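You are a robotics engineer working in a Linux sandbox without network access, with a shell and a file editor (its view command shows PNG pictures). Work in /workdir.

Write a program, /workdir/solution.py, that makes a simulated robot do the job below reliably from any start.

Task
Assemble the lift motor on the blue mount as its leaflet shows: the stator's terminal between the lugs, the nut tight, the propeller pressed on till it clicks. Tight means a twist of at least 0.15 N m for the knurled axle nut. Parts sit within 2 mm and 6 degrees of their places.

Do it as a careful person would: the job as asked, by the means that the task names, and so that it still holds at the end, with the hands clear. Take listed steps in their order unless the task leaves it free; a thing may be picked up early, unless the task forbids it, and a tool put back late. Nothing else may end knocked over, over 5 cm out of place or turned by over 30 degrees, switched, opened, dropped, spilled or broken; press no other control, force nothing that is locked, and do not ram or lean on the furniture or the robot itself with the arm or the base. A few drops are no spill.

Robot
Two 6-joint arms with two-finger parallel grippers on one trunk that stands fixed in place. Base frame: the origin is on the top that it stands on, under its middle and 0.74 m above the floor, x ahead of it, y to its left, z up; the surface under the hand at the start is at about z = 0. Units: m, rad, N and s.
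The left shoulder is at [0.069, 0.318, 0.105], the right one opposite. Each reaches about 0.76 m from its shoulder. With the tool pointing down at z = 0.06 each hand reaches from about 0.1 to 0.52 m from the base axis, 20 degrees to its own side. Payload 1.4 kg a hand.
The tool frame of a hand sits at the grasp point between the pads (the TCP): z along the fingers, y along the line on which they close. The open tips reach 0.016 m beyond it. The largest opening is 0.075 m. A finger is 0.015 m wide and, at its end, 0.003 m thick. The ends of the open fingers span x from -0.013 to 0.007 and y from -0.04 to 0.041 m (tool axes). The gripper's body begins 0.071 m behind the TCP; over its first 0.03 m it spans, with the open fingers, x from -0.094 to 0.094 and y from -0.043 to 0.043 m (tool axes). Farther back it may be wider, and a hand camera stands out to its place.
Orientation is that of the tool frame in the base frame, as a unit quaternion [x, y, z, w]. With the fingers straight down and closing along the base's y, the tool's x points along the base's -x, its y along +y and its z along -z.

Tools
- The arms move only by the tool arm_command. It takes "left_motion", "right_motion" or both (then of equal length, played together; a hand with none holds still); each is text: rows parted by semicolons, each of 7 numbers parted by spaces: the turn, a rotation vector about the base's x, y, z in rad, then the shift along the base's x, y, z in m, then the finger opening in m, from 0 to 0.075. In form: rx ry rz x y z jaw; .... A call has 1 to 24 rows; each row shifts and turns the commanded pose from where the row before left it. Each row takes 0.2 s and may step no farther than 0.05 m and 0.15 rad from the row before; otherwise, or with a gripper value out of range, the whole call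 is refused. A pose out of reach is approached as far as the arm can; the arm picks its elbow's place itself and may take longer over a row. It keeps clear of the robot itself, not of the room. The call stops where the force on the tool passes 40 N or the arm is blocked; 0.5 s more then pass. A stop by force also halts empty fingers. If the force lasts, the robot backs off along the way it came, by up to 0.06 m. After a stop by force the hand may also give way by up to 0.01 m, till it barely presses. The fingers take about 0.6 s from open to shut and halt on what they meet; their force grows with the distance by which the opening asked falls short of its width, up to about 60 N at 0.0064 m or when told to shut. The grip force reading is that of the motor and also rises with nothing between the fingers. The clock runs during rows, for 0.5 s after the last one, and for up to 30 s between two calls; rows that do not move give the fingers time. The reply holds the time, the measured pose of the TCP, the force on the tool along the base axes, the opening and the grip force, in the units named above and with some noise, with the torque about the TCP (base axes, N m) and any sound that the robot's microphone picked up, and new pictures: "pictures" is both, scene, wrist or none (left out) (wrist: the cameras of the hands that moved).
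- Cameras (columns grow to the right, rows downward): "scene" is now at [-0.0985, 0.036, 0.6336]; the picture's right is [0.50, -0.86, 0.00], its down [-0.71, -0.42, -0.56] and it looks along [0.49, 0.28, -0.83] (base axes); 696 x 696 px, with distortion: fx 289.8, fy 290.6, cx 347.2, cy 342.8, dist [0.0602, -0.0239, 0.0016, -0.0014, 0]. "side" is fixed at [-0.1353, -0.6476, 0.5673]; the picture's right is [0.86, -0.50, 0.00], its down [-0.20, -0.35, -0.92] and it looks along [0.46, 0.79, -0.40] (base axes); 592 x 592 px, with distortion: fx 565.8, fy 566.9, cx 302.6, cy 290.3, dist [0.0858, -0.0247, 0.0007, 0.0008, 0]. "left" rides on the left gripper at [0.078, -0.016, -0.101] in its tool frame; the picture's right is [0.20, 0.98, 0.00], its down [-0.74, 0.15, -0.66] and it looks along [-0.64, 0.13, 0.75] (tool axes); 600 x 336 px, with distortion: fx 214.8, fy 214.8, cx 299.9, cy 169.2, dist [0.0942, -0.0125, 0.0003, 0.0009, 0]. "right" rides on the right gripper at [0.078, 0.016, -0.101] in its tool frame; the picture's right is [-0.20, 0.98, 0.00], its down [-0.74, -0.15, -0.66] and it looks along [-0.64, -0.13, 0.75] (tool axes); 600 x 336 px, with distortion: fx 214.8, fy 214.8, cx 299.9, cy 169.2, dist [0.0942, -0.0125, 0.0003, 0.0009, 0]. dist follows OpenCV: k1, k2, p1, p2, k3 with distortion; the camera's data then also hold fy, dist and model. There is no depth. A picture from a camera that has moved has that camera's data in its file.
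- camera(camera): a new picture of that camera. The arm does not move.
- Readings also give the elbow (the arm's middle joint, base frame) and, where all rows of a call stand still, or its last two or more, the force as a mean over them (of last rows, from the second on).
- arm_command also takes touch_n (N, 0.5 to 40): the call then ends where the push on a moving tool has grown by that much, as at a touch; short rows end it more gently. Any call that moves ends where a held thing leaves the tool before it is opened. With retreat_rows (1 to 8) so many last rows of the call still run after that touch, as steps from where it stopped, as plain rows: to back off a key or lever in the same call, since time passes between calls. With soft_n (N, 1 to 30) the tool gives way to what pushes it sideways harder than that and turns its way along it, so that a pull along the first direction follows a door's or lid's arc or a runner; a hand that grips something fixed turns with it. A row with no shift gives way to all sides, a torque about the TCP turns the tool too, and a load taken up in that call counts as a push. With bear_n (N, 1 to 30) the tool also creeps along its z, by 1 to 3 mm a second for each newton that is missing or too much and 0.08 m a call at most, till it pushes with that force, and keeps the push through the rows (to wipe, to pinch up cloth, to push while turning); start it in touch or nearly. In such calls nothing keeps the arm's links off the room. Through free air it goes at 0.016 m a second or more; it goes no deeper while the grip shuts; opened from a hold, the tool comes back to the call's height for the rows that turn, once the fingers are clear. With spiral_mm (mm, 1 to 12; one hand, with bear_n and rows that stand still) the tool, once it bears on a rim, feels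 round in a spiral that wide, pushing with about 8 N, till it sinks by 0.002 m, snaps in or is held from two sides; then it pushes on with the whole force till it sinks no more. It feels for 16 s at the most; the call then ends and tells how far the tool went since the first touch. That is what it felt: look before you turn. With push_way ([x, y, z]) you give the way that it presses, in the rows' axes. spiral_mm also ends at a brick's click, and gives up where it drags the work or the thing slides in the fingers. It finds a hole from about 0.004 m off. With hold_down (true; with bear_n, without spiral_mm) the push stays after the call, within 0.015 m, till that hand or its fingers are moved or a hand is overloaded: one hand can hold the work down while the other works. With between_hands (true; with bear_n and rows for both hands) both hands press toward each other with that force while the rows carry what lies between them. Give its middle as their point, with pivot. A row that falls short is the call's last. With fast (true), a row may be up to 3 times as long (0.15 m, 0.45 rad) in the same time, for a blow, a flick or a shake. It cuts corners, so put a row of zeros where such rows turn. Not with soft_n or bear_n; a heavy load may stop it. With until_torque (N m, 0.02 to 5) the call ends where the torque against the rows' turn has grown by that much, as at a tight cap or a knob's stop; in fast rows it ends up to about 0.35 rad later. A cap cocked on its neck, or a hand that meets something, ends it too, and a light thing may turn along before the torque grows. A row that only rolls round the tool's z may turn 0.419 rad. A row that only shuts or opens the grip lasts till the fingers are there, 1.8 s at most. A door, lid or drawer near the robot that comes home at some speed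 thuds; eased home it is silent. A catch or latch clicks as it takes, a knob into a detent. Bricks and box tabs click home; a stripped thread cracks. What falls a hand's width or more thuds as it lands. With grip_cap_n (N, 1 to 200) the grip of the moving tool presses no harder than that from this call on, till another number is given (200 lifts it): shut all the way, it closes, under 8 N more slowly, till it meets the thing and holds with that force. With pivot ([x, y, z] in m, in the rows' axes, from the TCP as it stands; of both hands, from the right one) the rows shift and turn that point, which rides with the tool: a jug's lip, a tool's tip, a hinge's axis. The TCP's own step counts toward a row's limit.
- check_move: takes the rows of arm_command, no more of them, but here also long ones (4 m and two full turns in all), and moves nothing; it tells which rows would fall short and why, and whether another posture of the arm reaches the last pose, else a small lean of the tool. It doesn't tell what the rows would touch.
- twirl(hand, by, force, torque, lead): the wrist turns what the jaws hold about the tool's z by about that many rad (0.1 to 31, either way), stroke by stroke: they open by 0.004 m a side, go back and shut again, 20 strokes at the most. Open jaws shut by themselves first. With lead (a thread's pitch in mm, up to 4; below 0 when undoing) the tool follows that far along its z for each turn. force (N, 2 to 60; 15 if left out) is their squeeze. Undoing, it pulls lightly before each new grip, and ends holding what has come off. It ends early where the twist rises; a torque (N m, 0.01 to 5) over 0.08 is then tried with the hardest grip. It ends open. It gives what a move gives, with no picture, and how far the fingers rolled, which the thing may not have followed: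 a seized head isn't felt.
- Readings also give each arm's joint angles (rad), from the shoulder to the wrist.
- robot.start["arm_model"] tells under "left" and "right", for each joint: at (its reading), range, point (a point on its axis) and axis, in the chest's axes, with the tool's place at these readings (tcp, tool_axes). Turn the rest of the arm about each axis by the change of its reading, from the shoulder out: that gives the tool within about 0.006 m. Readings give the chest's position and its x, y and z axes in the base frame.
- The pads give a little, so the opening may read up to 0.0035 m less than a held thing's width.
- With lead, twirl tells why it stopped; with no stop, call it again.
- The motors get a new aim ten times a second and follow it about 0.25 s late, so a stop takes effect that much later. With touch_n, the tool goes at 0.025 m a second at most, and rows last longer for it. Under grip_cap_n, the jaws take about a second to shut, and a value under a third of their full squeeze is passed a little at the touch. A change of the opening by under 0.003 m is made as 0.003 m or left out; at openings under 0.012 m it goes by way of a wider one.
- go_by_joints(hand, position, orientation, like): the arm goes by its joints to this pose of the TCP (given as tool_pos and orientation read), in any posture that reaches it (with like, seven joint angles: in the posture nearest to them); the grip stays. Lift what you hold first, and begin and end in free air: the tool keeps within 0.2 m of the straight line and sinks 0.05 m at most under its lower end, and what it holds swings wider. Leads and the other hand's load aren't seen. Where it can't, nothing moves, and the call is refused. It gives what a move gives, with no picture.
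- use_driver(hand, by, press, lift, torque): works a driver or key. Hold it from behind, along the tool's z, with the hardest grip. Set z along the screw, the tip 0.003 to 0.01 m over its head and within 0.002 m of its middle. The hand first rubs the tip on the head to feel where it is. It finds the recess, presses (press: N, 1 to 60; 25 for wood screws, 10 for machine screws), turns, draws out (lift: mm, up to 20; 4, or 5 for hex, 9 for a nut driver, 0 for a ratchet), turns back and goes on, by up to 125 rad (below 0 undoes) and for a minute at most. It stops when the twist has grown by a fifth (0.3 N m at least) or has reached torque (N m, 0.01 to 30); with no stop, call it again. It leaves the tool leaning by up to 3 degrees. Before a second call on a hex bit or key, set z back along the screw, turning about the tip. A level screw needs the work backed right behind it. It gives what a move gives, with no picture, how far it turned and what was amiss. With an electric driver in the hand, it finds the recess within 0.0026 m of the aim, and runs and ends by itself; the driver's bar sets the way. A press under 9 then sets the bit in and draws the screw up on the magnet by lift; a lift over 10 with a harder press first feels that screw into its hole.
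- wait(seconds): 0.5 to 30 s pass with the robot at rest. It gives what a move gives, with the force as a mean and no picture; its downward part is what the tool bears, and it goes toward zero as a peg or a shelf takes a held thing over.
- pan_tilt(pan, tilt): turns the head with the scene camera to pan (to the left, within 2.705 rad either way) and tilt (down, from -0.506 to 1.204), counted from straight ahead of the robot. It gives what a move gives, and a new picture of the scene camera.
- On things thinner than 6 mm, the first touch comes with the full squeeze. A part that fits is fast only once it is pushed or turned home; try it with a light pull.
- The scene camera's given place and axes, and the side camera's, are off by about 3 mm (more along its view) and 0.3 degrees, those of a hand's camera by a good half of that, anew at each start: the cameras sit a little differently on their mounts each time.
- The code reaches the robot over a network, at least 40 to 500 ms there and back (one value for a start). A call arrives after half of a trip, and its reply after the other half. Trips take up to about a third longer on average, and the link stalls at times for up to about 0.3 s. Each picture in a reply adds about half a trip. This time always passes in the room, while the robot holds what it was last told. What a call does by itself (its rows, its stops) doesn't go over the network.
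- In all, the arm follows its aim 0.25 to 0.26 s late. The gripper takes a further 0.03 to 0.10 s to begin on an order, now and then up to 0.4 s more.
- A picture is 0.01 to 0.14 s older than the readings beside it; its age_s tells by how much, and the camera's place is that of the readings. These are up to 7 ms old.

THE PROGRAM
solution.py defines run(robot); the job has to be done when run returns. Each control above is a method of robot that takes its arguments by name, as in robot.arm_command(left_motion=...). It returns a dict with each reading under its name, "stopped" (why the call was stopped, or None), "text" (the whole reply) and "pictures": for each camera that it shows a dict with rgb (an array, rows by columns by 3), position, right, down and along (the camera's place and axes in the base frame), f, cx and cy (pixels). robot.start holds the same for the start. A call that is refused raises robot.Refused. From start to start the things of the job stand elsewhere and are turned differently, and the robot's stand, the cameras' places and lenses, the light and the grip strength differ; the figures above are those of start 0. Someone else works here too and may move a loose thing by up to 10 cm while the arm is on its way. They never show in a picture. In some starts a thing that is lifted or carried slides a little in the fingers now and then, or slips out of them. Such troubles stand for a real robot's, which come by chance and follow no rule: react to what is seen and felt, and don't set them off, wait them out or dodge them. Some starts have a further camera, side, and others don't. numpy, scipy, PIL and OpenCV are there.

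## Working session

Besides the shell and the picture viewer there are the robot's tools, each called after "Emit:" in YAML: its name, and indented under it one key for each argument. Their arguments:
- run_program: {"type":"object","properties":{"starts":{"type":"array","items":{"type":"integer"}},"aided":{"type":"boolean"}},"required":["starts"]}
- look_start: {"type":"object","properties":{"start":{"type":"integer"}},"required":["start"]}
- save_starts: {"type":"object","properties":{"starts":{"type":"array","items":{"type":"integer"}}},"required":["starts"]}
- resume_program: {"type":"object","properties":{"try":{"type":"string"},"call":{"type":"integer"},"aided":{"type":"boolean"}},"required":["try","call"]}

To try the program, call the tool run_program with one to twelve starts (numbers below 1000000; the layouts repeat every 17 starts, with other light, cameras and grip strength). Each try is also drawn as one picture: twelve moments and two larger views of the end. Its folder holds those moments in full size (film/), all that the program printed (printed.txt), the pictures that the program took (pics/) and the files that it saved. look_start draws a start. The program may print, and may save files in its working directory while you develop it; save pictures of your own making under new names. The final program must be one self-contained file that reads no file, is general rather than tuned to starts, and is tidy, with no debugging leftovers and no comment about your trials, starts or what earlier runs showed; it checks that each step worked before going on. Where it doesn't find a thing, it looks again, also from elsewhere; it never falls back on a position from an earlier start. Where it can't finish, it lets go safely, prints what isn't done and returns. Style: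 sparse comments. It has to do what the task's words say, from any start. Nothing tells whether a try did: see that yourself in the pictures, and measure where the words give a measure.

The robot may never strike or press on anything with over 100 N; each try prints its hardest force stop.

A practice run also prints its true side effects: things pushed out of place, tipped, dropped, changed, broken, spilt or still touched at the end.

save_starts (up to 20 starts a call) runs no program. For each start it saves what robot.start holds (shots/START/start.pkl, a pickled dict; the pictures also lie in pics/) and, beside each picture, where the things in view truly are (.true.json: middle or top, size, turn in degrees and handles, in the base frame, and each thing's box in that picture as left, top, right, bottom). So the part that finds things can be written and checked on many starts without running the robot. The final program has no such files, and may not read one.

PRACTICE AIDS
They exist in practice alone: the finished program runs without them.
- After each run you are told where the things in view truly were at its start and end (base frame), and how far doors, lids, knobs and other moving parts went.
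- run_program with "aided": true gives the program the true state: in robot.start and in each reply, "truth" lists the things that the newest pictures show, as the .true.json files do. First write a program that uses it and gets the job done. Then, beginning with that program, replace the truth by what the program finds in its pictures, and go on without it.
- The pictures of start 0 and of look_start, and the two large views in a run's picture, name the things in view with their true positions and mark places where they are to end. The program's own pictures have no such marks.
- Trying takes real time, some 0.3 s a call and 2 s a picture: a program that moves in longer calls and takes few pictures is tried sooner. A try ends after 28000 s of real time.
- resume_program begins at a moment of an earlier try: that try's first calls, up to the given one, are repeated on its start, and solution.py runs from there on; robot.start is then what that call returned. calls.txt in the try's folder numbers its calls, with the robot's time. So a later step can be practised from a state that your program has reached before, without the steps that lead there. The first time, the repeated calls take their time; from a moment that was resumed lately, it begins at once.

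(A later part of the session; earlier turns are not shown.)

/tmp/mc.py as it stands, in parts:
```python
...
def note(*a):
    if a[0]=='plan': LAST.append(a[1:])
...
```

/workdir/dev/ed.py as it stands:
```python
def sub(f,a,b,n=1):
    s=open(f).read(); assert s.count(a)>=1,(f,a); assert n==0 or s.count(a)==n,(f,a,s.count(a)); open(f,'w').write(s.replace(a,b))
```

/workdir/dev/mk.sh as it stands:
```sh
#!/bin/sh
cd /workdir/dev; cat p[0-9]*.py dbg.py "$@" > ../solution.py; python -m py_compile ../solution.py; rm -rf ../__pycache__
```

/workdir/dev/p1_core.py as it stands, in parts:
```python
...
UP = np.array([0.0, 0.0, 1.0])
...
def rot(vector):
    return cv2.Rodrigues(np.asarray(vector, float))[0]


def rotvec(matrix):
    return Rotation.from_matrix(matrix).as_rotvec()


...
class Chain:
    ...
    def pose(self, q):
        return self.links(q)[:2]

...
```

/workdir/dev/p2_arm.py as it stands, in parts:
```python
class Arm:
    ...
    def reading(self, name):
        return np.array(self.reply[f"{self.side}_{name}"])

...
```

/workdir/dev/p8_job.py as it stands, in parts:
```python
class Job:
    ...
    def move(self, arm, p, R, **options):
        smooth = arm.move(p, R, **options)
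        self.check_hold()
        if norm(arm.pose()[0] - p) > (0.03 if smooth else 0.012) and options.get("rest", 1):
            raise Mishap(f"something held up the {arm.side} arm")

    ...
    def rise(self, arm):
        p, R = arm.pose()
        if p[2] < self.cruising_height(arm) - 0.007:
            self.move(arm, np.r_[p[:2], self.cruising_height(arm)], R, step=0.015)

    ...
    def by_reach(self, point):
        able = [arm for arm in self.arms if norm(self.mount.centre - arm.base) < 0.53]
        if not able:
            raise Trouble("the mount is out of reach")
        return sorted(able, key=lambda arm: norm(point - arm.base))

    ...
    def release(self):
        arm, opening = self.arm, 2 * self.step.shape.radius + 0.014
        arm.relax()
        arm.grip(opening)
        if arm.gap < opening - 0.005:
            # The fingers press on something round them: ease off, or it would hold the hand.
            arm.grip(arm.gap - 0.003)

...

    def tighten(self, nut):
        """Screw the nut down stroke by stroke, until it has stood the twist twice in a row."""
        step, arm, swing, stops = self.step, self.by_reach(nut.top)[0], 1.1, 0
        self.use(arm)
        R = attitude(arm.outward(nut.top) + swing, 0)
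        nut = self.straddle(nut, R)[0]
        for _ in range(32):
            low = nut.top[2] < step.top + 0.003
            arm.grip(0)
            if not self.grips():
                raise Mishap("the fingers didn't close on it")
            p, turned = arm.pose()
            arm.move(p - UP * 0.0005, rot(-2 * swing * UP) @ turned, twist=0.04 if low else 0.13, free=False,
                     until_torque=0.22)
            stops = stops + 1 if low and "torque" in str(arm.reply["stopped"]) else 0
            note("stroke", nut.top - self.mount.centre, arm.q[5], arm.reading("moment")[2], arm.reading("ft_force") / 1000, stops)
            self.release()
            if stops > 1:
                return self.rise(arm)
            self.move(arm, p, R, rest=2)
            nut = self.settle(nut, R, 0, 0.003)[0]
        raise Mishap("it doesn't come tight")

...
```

```bash
cd /workdir && sed -n 335,442p dev/p8_job.py; cat dev/dbg.py; cat dev/rv.py
```

```text
    # Handling

    def settle(self, found, R, lift, slack, reach=8):
        """Set the open fingers `lift` above their hold on the part. Returns its place, the TCP and the miss."""
        step, arm, miss = self.step, self.arm, UP
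        for count in range(8):
            found, p = self.measure(found, 8 if count else reach)
            self.last_seen = found
            last, miss, ease = miss, step.grasp(found, R) + found.axis * lift - p, min(count, 5)
            note(" miss", miss)
            low, high = (-0.008, 0.008) if lift else (-0.002 - step.depth * ease / 20, 0.002 + ease / 3000)
            if norm(miss[:2]) < slack * (1 + ease / 4) and low < miss[2] < high:
                return found, p, miss
            if norm(miss - last) < 0.3 * norm(last) and miss[2] < 0.001 and not self.over_axle(found):
                # The fingertips stand on something.
                if miss[2] < -0.006:
                    break
                arm.nudge(arm.pose()[0], miss * [1, 1, 0] + UP * 0.004)
            elif norm(miss) > 0.007:
                self.move(arm, arm.pose()[0] + miss, R, step=0.01, rest=2)
            else:
                arm.nudge(arm.pose()[0], miss)
        self.pegs += [[*(p + R @ finger[0])[:2], 0.003, p[2] - 0.008] for finger in fingers(arm.gap)]
        raise Mishap("the fingers don't get round it")

    def straddle(self, guess, R):
        """Bring the open fingers down round the part. Returns its place, also in tool axes."""
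        step, arm = self.step, self.arm
        arm.jaw, lift = step.opening, step.depth + 0.012
        self.travel(arm, step.grasp(guess, R) + guess.axis * lift, R)
        found, _, miss = self.settle(guess, R, lift, 0.003, 18)
        R = tilted(found.axis) @ tilted(guess.axis).T @ R
        self.move(arm, arm.pose()[0] + miss - found.axis * lift, R, step=0.01, rest=2)
        found, p, _ = self.settle(found, R, 0, 0.0015)
        return found, found.within(p, arm.pose()[1])

    def grips(self):
        return abs(self.arm.gap - 2 * self.step.shape.radius + 0.0015) < 0.0027

    def take(self, found):
        step, shape = self.step, self.step.shape
        self.last_seen = found
        for arm in self.by_reach(found.top):
            plan = self.planner(arm, found).transfer(step, found)
            if plan:
                break
        else:
            raise Mishap("neither hand reaches it")
        self.use(arm)
        R, self.heading = plan
        found, held = self.straddle(found, R)
        arm.grip(0)
        note("grip", arm.gap)
        if not self.grips():
            raise Mishap("the fingers didn't close on it")
        held.top[1] = arm.middle
        self.held, self.felt = held, self.over_axle(found)
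        if not self.over_axle(found):
            self.taken = found, heading_of(R)
        if shape in (BEARING, SPACER):
            self.pegs.append([*found.top[:2], 0.007, 0.024])
        self.regard(arm.look())

    def lift(self):
        arm, found = self.arm, self.last_seen
        if self.step.shape in (BEARING, SPACER):
            # Pulled straight off its peg, it can take the light board along.
            arm.wiggle(0.012)
        p, R = arm.pose()
        if self.step.shape is PROPELLER and not self.over_axle(found):
            # A blade may lie under the mount's flange.
            offset = (found.top - self.mount.centre) * [1, 1, 0]
            away = offset - found.way * np.clip(offset @ found.way, -0.14, 0.14)
            if norm(away) < 0.06:
                p = p + UP * 0.006
                self.move(arm, p, R, step=0.004)
                p = p + away * (0.068 / norm(away) - 1)
                self.move(arm, p, R, step=0.01)
        self.move(arm, p + UP * 0.02, R, step=0.007, rest=0)

    def upright(self):
        """The tool's axes that hold the part upright and turned as the leaflet shows."""
        R = attitude(self.heading, 0)
        R = tilted(R @ self.held.axis).T @ R
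        return R if self.held.way is None else rot(UP * self.misturn(R @ self.held.way)) @ R

    def misturn(self, way):
        return wrap(self.mount.yaw + np.pi - bearing_of(way), np.pi if self.step.shape is PROPELLER else 2 * np.pi)

    def gauge(self):
        """The held part's foot from the mount's middle, and how far the arm's own figure for it is off."""
        view = self.sight()
        self.regard(view)
        p, R = self.arm.tool(view)
        foot = p + R @ self.foot()
        note(" foot", view.support, foot - self.mount.centre, (R @ self.held.axis)[:2], true(self.step.shape, Place(foot)))
        return foot - self.mount.centre, foot - self.foot_point()

    def foot_point(self):
        p, R = self.arm.pose()
        return p + R @ self.foot()

    def carry(self, foot, **options):
        R = self.upright()
        self.move(self.arm, self.mount.centre + foot - R @ self.foot(), R, rest=2, **options)

    def aim(self, height, slack, aside=0.0):


import pickle
np.set_printoptions(precision=4, suppress=True, linewidth=170)
LOG, TAG, JOB = [], [''], []
class Spy:
    def __init__(s, robot): s.r = robot; s.start = robot.start; s.Refused = robot.Refused
    def __getattr__(s, name):
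        f = getattr(s.r, name)
        def call(**kw):
            import sys
            fr = fr0 = sys._getframe(1); names = []
            while fr is not None and len(names) < 9: names.append(fr.f_code.co_name); fr = fr.f_back
            r = f(**kw)
            cmd = fr0.f_locals.get('commands') if name == 'arm_command' else None
            j = JOB[0] if JOB else None
            e = dict(call=name, kw=kw, r=r, tag=(STEPS[min(len(j.done), 6)].shape.name + ':' + '<'.join(n for n in names if n not in ('look', 'send', 'follow', 'move', 'run', 'assemble', 'fit'))) if j else TAG[0])
            if cmd is not None: e['cmd'] = np.array(cmd); e['side'] = fr0.f_locals['self'].side; e['goal'] = fr0.f_back.f_locals.get('last')
            if name == 'camera':
                e['cam'] = kw['camera']
                for a in j.arms if j else []:
                    if a.side == kw['camera']: e['cal'] = (a.errors.copy(), a.lens_shift.copy())
            if j and j.mount: e['mount'] = (j.mount.centre, j.mount.yaw)
            if j: e['held'] = j.held and (j.held.top.copy(), j.held.axis.copy()); e['done'] = len(j.done)
            if j:
                pl = lambda p: p and (p.top.copy(), p.axis.copy(), p.way)
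                e['state'] = dict(arms=[dict(errors=a.errors.copy(), sightings=list(a.sightings), bias=a.bias.copy(), friction=a.friction.copy(), lens_readings=list(a.lens_readings[-15:]), lens_shift=a.lens_shift.copy(), middle=a.middle) for a in j.arms], arm=j.arm.side, pegs=list(j.pegs), held=pl(j.held), last_seen=pl(j.last_seen), heading=j.heading, felt=j.felt, taken=j.taken and (pl(j.taken[0]), j.taken[1]))
            LOG.append(e)
            x = [l for l in r['text'].split('\n') if not l.startswith(('left_', 'right_', 'clock', 'chest', 'head', 'left joints', 'right joints', 'stops so', 'taken', 'fingers rolled', 'strokes'))]
            if x: OUT.append('   ! %d %s %s' % (len(LOG), name, x))
            return r
        return call
OUT = []
def dump(robot):
    pickle.dump([dict(call='start', r=robot.start)] + LOG, open('log.pkl', 'wb')); open('notes.txt', 'w').write('\n'.join(OUT) + '\n')
    print('calls', len(LOG), 'clock', [e['r']['clock'] for e in LOG if 'clock' in e['r']][-1:], [l[:90] for l in OUT if 'MISHAP' in l or '!' in l and 'snap' not in l and 'torque grew' not in l][:12])
def truth(r, name): return [t for t in r.get('truth', []) if name in t['name'] and 'leaf' not in t['name']]
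def true(shape, place):
    T = truth([e for e in LOG if 'cam' in e][-1]['r'], {'bearing': 'ball', 'bell': 'rotor bell'}.get(shape.name, shape.name))
    if not T: return ''
    t = min(T, key=lambda t: norm(np.array(t['centre']) - place.top))
    return 'T(%d %d z%d-%d t%s y%s)' % (*[round(v * 1000) for v in t['centre'][:2] + t['foot_top_z']], t['tilt'], t['yaw'])
def note(*a):
    def f(v):
        if isinstance(v, np.ndarray): return '[' + ' '.join('%.1f' % x for x in v * 1000) + ']'
        if isinstance(v, (float, np.floating)): return '%.3f' % v
        return str(v)
    OUT.append('%d ' % len(LOG) + ' '.join(f(v) for v in a))


def revive(robot, run, call):
    L = pickle.load(open(f'/workdir/runs/{run}/log.pkl', 'rb'))
    now = robot.start; robot.start = L[0]['r']
    job = Job(robot); JOB[:] = [job]; e = L[min(call + 1, len(L) - 1)]; st = e['state']
    pl = lambda p: p and Place(*p)
    for arm, a in zip(job.arms, st['arms']):
        last = [x for x in L[:call + 1] if 'left_joint angles' in x['r']][-1]['r']
        arm.read(now if 'left_joint angles' in now else last); arm.command = arm.q; arm.jaw = OPEN
        for k, v in a.items(): setattr(arm, k, v)
        for x in L[:call + 1]:
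            if x.get('side') == arm.side:
                arm.command = np.array(x['r'][arm.side + '_joint angles'])[arm.chain.used] if x['r']['stopped'] else x['cmd'][-1]
                arm.jaw = float(x['kw'][arm.side + '_motion'].split()[-1])
    job.mount = Mount(*e['mount']); job.done = STEPS[:e['done']]
    job.arm = job.left if st['arm'] == 'left' else job.right
    job.pegs, job.held, job.last_seen, job.heading = st['pegs'], pl(st['held']), pl(st['last_seen']), st['heading']
    job.felt = st.get('felt', False)
    job.taken = st['taken'] and (pl(st['taken'][0]), st['taken'][1])
    return job
```

```bash
cd /workdir && cat dev/p5_part.py
```

```text
class Place:
    """Where a part is: the middle of its top, its axis, and the way its terminal or blades point."""

    def __init__(self, top, axis=UP, way=None):
        self.top, self.axis, self.way = top, axis, way

    def moved(self, p, R):
        return Place(p + R @ self.top, R @ self.axis, None if self.way is None else R @ self.way)

    def within(self, p, R):
        return self.moved(-R.T @ p, R.T)


def around(axis, angles):
    """Directions square to a nearly upright axis, by their bearings."""
    return flat(angles) @ tilted(axis).T


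class Shape:
    """A turned part, known by the circles on which a colour ends.

    A circle is (colour, radius, depth below the top, +1 if the colour lies inside it or -1,
    and the arc that shows, in degrees from the side that faces the camera).
    tilt: how far it may lean where it lies. plain: its outline is too weak to tell its distance.
    """

    def __init__(self, name, radius, height, contrast, circles, tilt=0.01, plain=False):
        self.name, self.radius, self.height, self.contrast, self.circles = name, radius, height, contrast, circles
        self.tilt, self.plain = tilt, plain

    def edges(self, eye, top, axis):
        near = np.cross(np.cross(axis, eye - top), axis)
        near /= norm(near)
        for colour, radius, depth, sign, (first, last) in self.circles:
            angles = np.radians(np.linspace(first, last, max(3, int((last - first) * (radius + 0.004) * 7))))
            angles = np.r_[angles, -angles]
            ways = np.outer(np.cos(angles), near) + np.outer(np.sin(angles), np.cross(axis, near))
            yield colour, ways * radius - axis * depth, np.cross(axis, ways), ways * sign

    def align(self, view, top, axis, reach):
        """The place, across the line of sight, where the circles match best."""
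        shifts = np.stack(np.meshgrid(*[np.arange(-reach, reach + 1)] * 2), -1).reshape(-1, 1, 2)
        score, count = 0, 0
        for colour, points, tangents, outwards in self.edges(view.t, top, axis):
            uv, across = normals(view, top + points[::2], tangents[::2], outwards[::2])
            fall = contrast(tint(view, colour), uv - 1.5 * across + shifts, uv + 1.5 * across + shifts)
            score, count = score + np.arcsinh(fall / self.contrast).sum(1), count + len(uv)
        ray = view.rays(view.project(top) + shifts[score.argmax()])[0]
        return view.t + ray * ((top - view.t) @ axis) / (ray @ axis)

    def direction(self, view, top, axis, guess):
        return None

    def fit(self, view, guess, spread, tilt, reach):
        """The part's place and the share of its circles seen, from a guess good to `spread` and `tilt`."""
        top, axis = guess.top, guess.axis
        sides = np.linalg.svd(axis[None])[2][1:]
        scale = np.linalg.cholesky(spread) if np.ndim(spread) == 2 else np.diag(spread)
        x = np.r_[np.linalg.solve(scale, self.align(view, top, axis, reach) - top), 0, 0, 0]
        for reach in (3, 2, 1.5):
            turn, rows, count = rot(x[3:5] @ sides), [], 0
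            for colour, points, tangents, outwards in self.edges(view.t, top + scale @ x[:3], turn @ axis):
                uv, across = normals(view, top + scale @ x[:3] + points, tangents, outwards)
                found, fall = seek_edges(tint(view, colour), uv, across, reach)
                shown = view.shows(uv)
                rows.append(np.c_[points @ turn, found, across][shown & (fall > self.contrast / 2)])
                count += shown.sum()
            rows = np.concatenate(rows)

            def residuals(x):
                uv = view.project(top + scale @ x[:3] + rows[:, :3] @ rot(x[3:5] @ sides).T)
                return ((uv - rows[:, 3:5]) * rows[:, 5:]).sum(1) + x[5]

            x, _, r = refine(residuals, x, np.zeros(6), [1, 1, 1, tilt, tilt, 0.2], reach / 2.5)
        view.debug = (rows, r, x)
        top, axis = top + scale @ x[:3], rot(x[3:5] @ sides) @ axis
        angle = self.direction(view, top, axis, None if guess.way is None else bearing_of(tilted(axis).T @ guess.way))
        place = Place(top, axis, None if angle is None else around(axis, angle))
        return place, (np.abs(r) < 0.6).sum() / max(count, 12)

    def locate(self, view, guess, rise, reach):
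        """Like fit, for a part that lies loose and whose height is good to `rise`."""
        return self.fit(view, guess, [0.01, 0.01, rise], self.tilt, reach)


class Nut(Shape):
    RING = flat(np.linspace(0, 6, 12))

    def fit(self, view, guess, spread, tilt, reach):
        """The bell's hub has much the same outline, but a red rim."""
        found, share = super().fit(view, guess, spread, tilt, reach)
        rim = view.project(found.top + self.RING * 0.0105)
        return found, share * np.mean(sample(tint(view, "red") - 0.5 * tint(view, "light"), rim) < 0.05)

    def locate(self, view, guess, rise, reach):
        """Its steel can be as grey as what it lies on, so its dark bore counts too."""
        found, share = super().locate(view, guess, rise, reach)
        bore, top = (sample(tint(view, "light"), view.project(found.top + self.RING * r)) for r in (0.0015, 0.008))
        return found, share + 0.5 * (0.6 - bore.mean() / (np.percentile(top, 20) + 1e-3))


class Stator(Shape):
    ANGLES = np.radians(np.arange(0, 360, 2))

    def terminal(self, view, top, axis):
        """Roughly which way the terminal points, or None if it doesn't show."""
        points = around(axis, self.ANGLES)[:, None] * np.linspace(0.031, 0.038, 4)[:, None] - axis * 0.020
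        sight = view.t - top - points
        rises = np.linspace(0, 0.020, 6)[:, None, None, None]
        passes = norm(np.cross(points + sight * rises / (sight @ axis)[..., None], axis), axis=-1).min(0)
        uv = view.project(top + points)
        orange = sample(tint(view, "yellow"), uv) > 0.25 * sample(tint(view, "light"), uv) + 0.08
        share = (orange & (passes > 0.027) & view.shows(uv)).mean(1)
        window = uniform_filter1d(share, 11, mode="wrap")
        if window.max() < 0.4:
            return None
        offsets = wrap(self.ANGLES - self.ANGLES[window.argmax()])
        return self.ANGLES[window.argmax()] + np.average(offsets, weights=share * (np.abs(offsets) < 0.3))

    def direction(self, view, top, axis, guess):
        """The bearing of the tooth that carries the terminal."""
        seen = self.terminal(view, top, axis)
        guess = guess if seen is None else seen
        if guess is None:
            return None
        points = around(axis, self.ANGLES)[:, None] * np.array([[0.022], [0.0232]]) - axis * 0.0018
        copper = sample(tint(view, "red"), view.project(top + points)).mean(1)
        copper -= uniform_filter1d(copper, 15, mode="wrap")
        facing = np.maximum(np.cos(self.ANGLES - bearing_of(view.t - top)), 0) ** 2
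        return guess + wrap(np.angle((copper * facing) @ np.exp(12j * self.ANGLES)) / 12 - guess, np.pi / 6)


class Propeller(Shape):
    """Known by the dark outline of its spinner."""
    DEPTHS = np.r_[0.022 * np.linspace(0.1, 1, 30) ** 2, np.linspace(0.024, 0.034, 6)]
    RADII = 0.0186 * (1 - (1 - np.minimum(DEPTHS / 0.022, 1)) ** 2) ** 0.6
    PROFILE = np.array([RADII, DEPTHS, np.arctan(np.gradient(RADII, DEPTHS))])

    def edges(self, eye, top, axis):
        yield from super().edges(eye, top, axis)
        near = np.cross(np.cross(axis, eye - top), axis)
        radius, depth, slope = self.PROFILE
        cosine = (radius - np.tan(slope) * ((eye - top) @ axis + depth)) / norm(near)
        keep = np.tile(np.abs(cosine) < 1, 2)
        angles = np.outer([1, -1], np.arccos(np.clip(cosine, -1, 1))).ravel()[keep, None]
        radius, depth, slope = np.tile(self.PROFILE, 2)[:, keep, None]
        ways = (np.cos(angles) * near + np.sin(angles) * np.cross(axis, near)) / norm(near)
        points, outwards = ways * radius - axis * depth, ways * np.cos(slope) + axis * np.sin(slope)
        yield "dark", points, np.cross(outwards, top + points - eye), outwards

    def direction(self, view, top, axis, guess):
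        """The bearing of the blades."""
        angles = guess + np.radians(np.arange(-30, 30.1, 0.5))
        along, across = np.meshgrid(np.outer([1, -1], np.linspace(0.045, 0.125, 12)), np.linspace(-1, 1, 9))
        across = across * np.interp(np.abs(along), [0.045, 0.07, 0.13], [0.017, 0.018, 0.008])
        points = (around(axis, angles)[:, None] * along.reshape(-1, 1)
                  + around(axis, angles + np.pi / 2)[:, None] * across.reshape(-1, 1))
        uv = view.project(top - axis * 0.028 + points)
        shown = view.shows(uv)
        dark = (shown * sample(tint(view, "dark"), uv)).sum(1) - 0.9 * 10
        dark /= shown.sum(1) + 10
        if np.ptp(dark) < 0.1:
            return guess
        return np.average(angles, weights=np.maximum(dark - dark.max() + 0.2 * np.ptp(dark), 0))


WHOLE = (5, 175)
BEARING = Shape("bearing", 0.011, 0.007, 0.12, [("red", 0.00928, 0, 1, WHOLE), ("red", 0.00583, 0.00018, -1, WHOLE)])
SPACER = Shape("spacer", 0.007, 0.010, 0.10, [("brass", 0.00665, 0, 1, (95, 175)), ("brass", 0.0064, 0.01, 1, (5, 80)),
                                              ("brass", 0.00645, 0.005, 1, (84, 90))], plain=True)
STATOR = Stator("stator", 0.025, 0.022, 0.12, [("green", 0.02014, 0.0009, 1, WHOLE), ("light", 0.0174, 0, -1, WHOLE)])
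BELL = Shape("bell", 0.029, 0.028, 0.12, [("red", 0.02926, 0.005, 1, (100, 175)), ("red", 0.02914, 0.0089, 1, (5, 75)),
                                          ("red", 0.0089, 0, -1, WHOLE)], tilt=0.12)
NUT = Nut("nut", 0.013, 0.019, 0.16, [("any", 0.00385, 0, -1, WHOLE), ("any", 0.0124, 0, 1, WHOLE),
                                      ("any", 0.0124, 0.0135, 1, (5, 70))], plain=True)
PROPELLER = Propeller("propeller", 0.019, 0.040, 0.14, [("dark", 0.0187, 0.040, 1, (5, 75))])
```

```bash
cd /workdir/dev && cat ed.py && python - <<'E'
from ed import sub
sub('p8_job.py','''    def tighten(self, nut):
        """Screw the nut down stroke by stroke, until it has stood the twist twice in a row."""
        step, arm, swing, stops = self.step, self.by_reach(nut.top)[0], 1.1, 0
''','''    def resists(self):
        """Whether the held nut stands a steady twist. The arm's own friction can end a stroke too."""
        for _ in range(3):
            p, R = self.arm.pose()
            self.arm.move(p, rot(-0.08 * UP) @ R, twist=0.025, rest=3, free=False)
            note(" twist", self.arm.reading("moment")[2], rotvec(self.arm.pose()[1] @ R.T)[2])
            if self.arm.reading("moment")[2] < 0.24:
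                return False
        return True

    def tighten(self, nut):
        """Screw the nut down stroke by stroke."""
        step, arm, swing = self.step, self.by_reach(nut.top)[0], 1.1
''')
sub('p8_job.py','''        for _ in range(32):
            low = nut''','''        for _ in range(36):
            low = nut''')
sub('p8_job.py','''            arm.move(p - UP * 0.0005, rot(-2 * swing * UP) @ turned, twist=0.04 if low else 0.13, free=False,
                     until_torque=0.22)
            stops = stops + 1 if low and "torque" in str(arm.reply["stopped"]) else 0
            note("stroke", nut.top - self.mount.centre, arm.q[5], arm.reading("moment")[2], arm.reading("ft_force") / 1000, stops)
            self.release()
            if stops > 1:
                return self.rise(arm)
''','''            easy = arm.move(p - UP * 0.0005, rot(-2 * swing * UP) @ turned, twist=0.04 if low else 0.13, free=False,
                            until_torque=0.22)
            note("stroke", nut.top - self.mount.centre, arm.q[5], arm.reading("moment")[2], arm.reading("ft_force") / 1000, easy)
            tight = low and not easy and self.resists()
            self.release()
            if tight:
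                return self.rise(arm)
''')
E
./mk.sh
```

```text
def sub(f,a,b,n=1):
    s=open(f).read(); assert s.count(a)>=1,(f,a); assert n==0 or s.count(a)==n,(f,a,s.count(a)); open(f,'w').write(s.replace(a,b))
```

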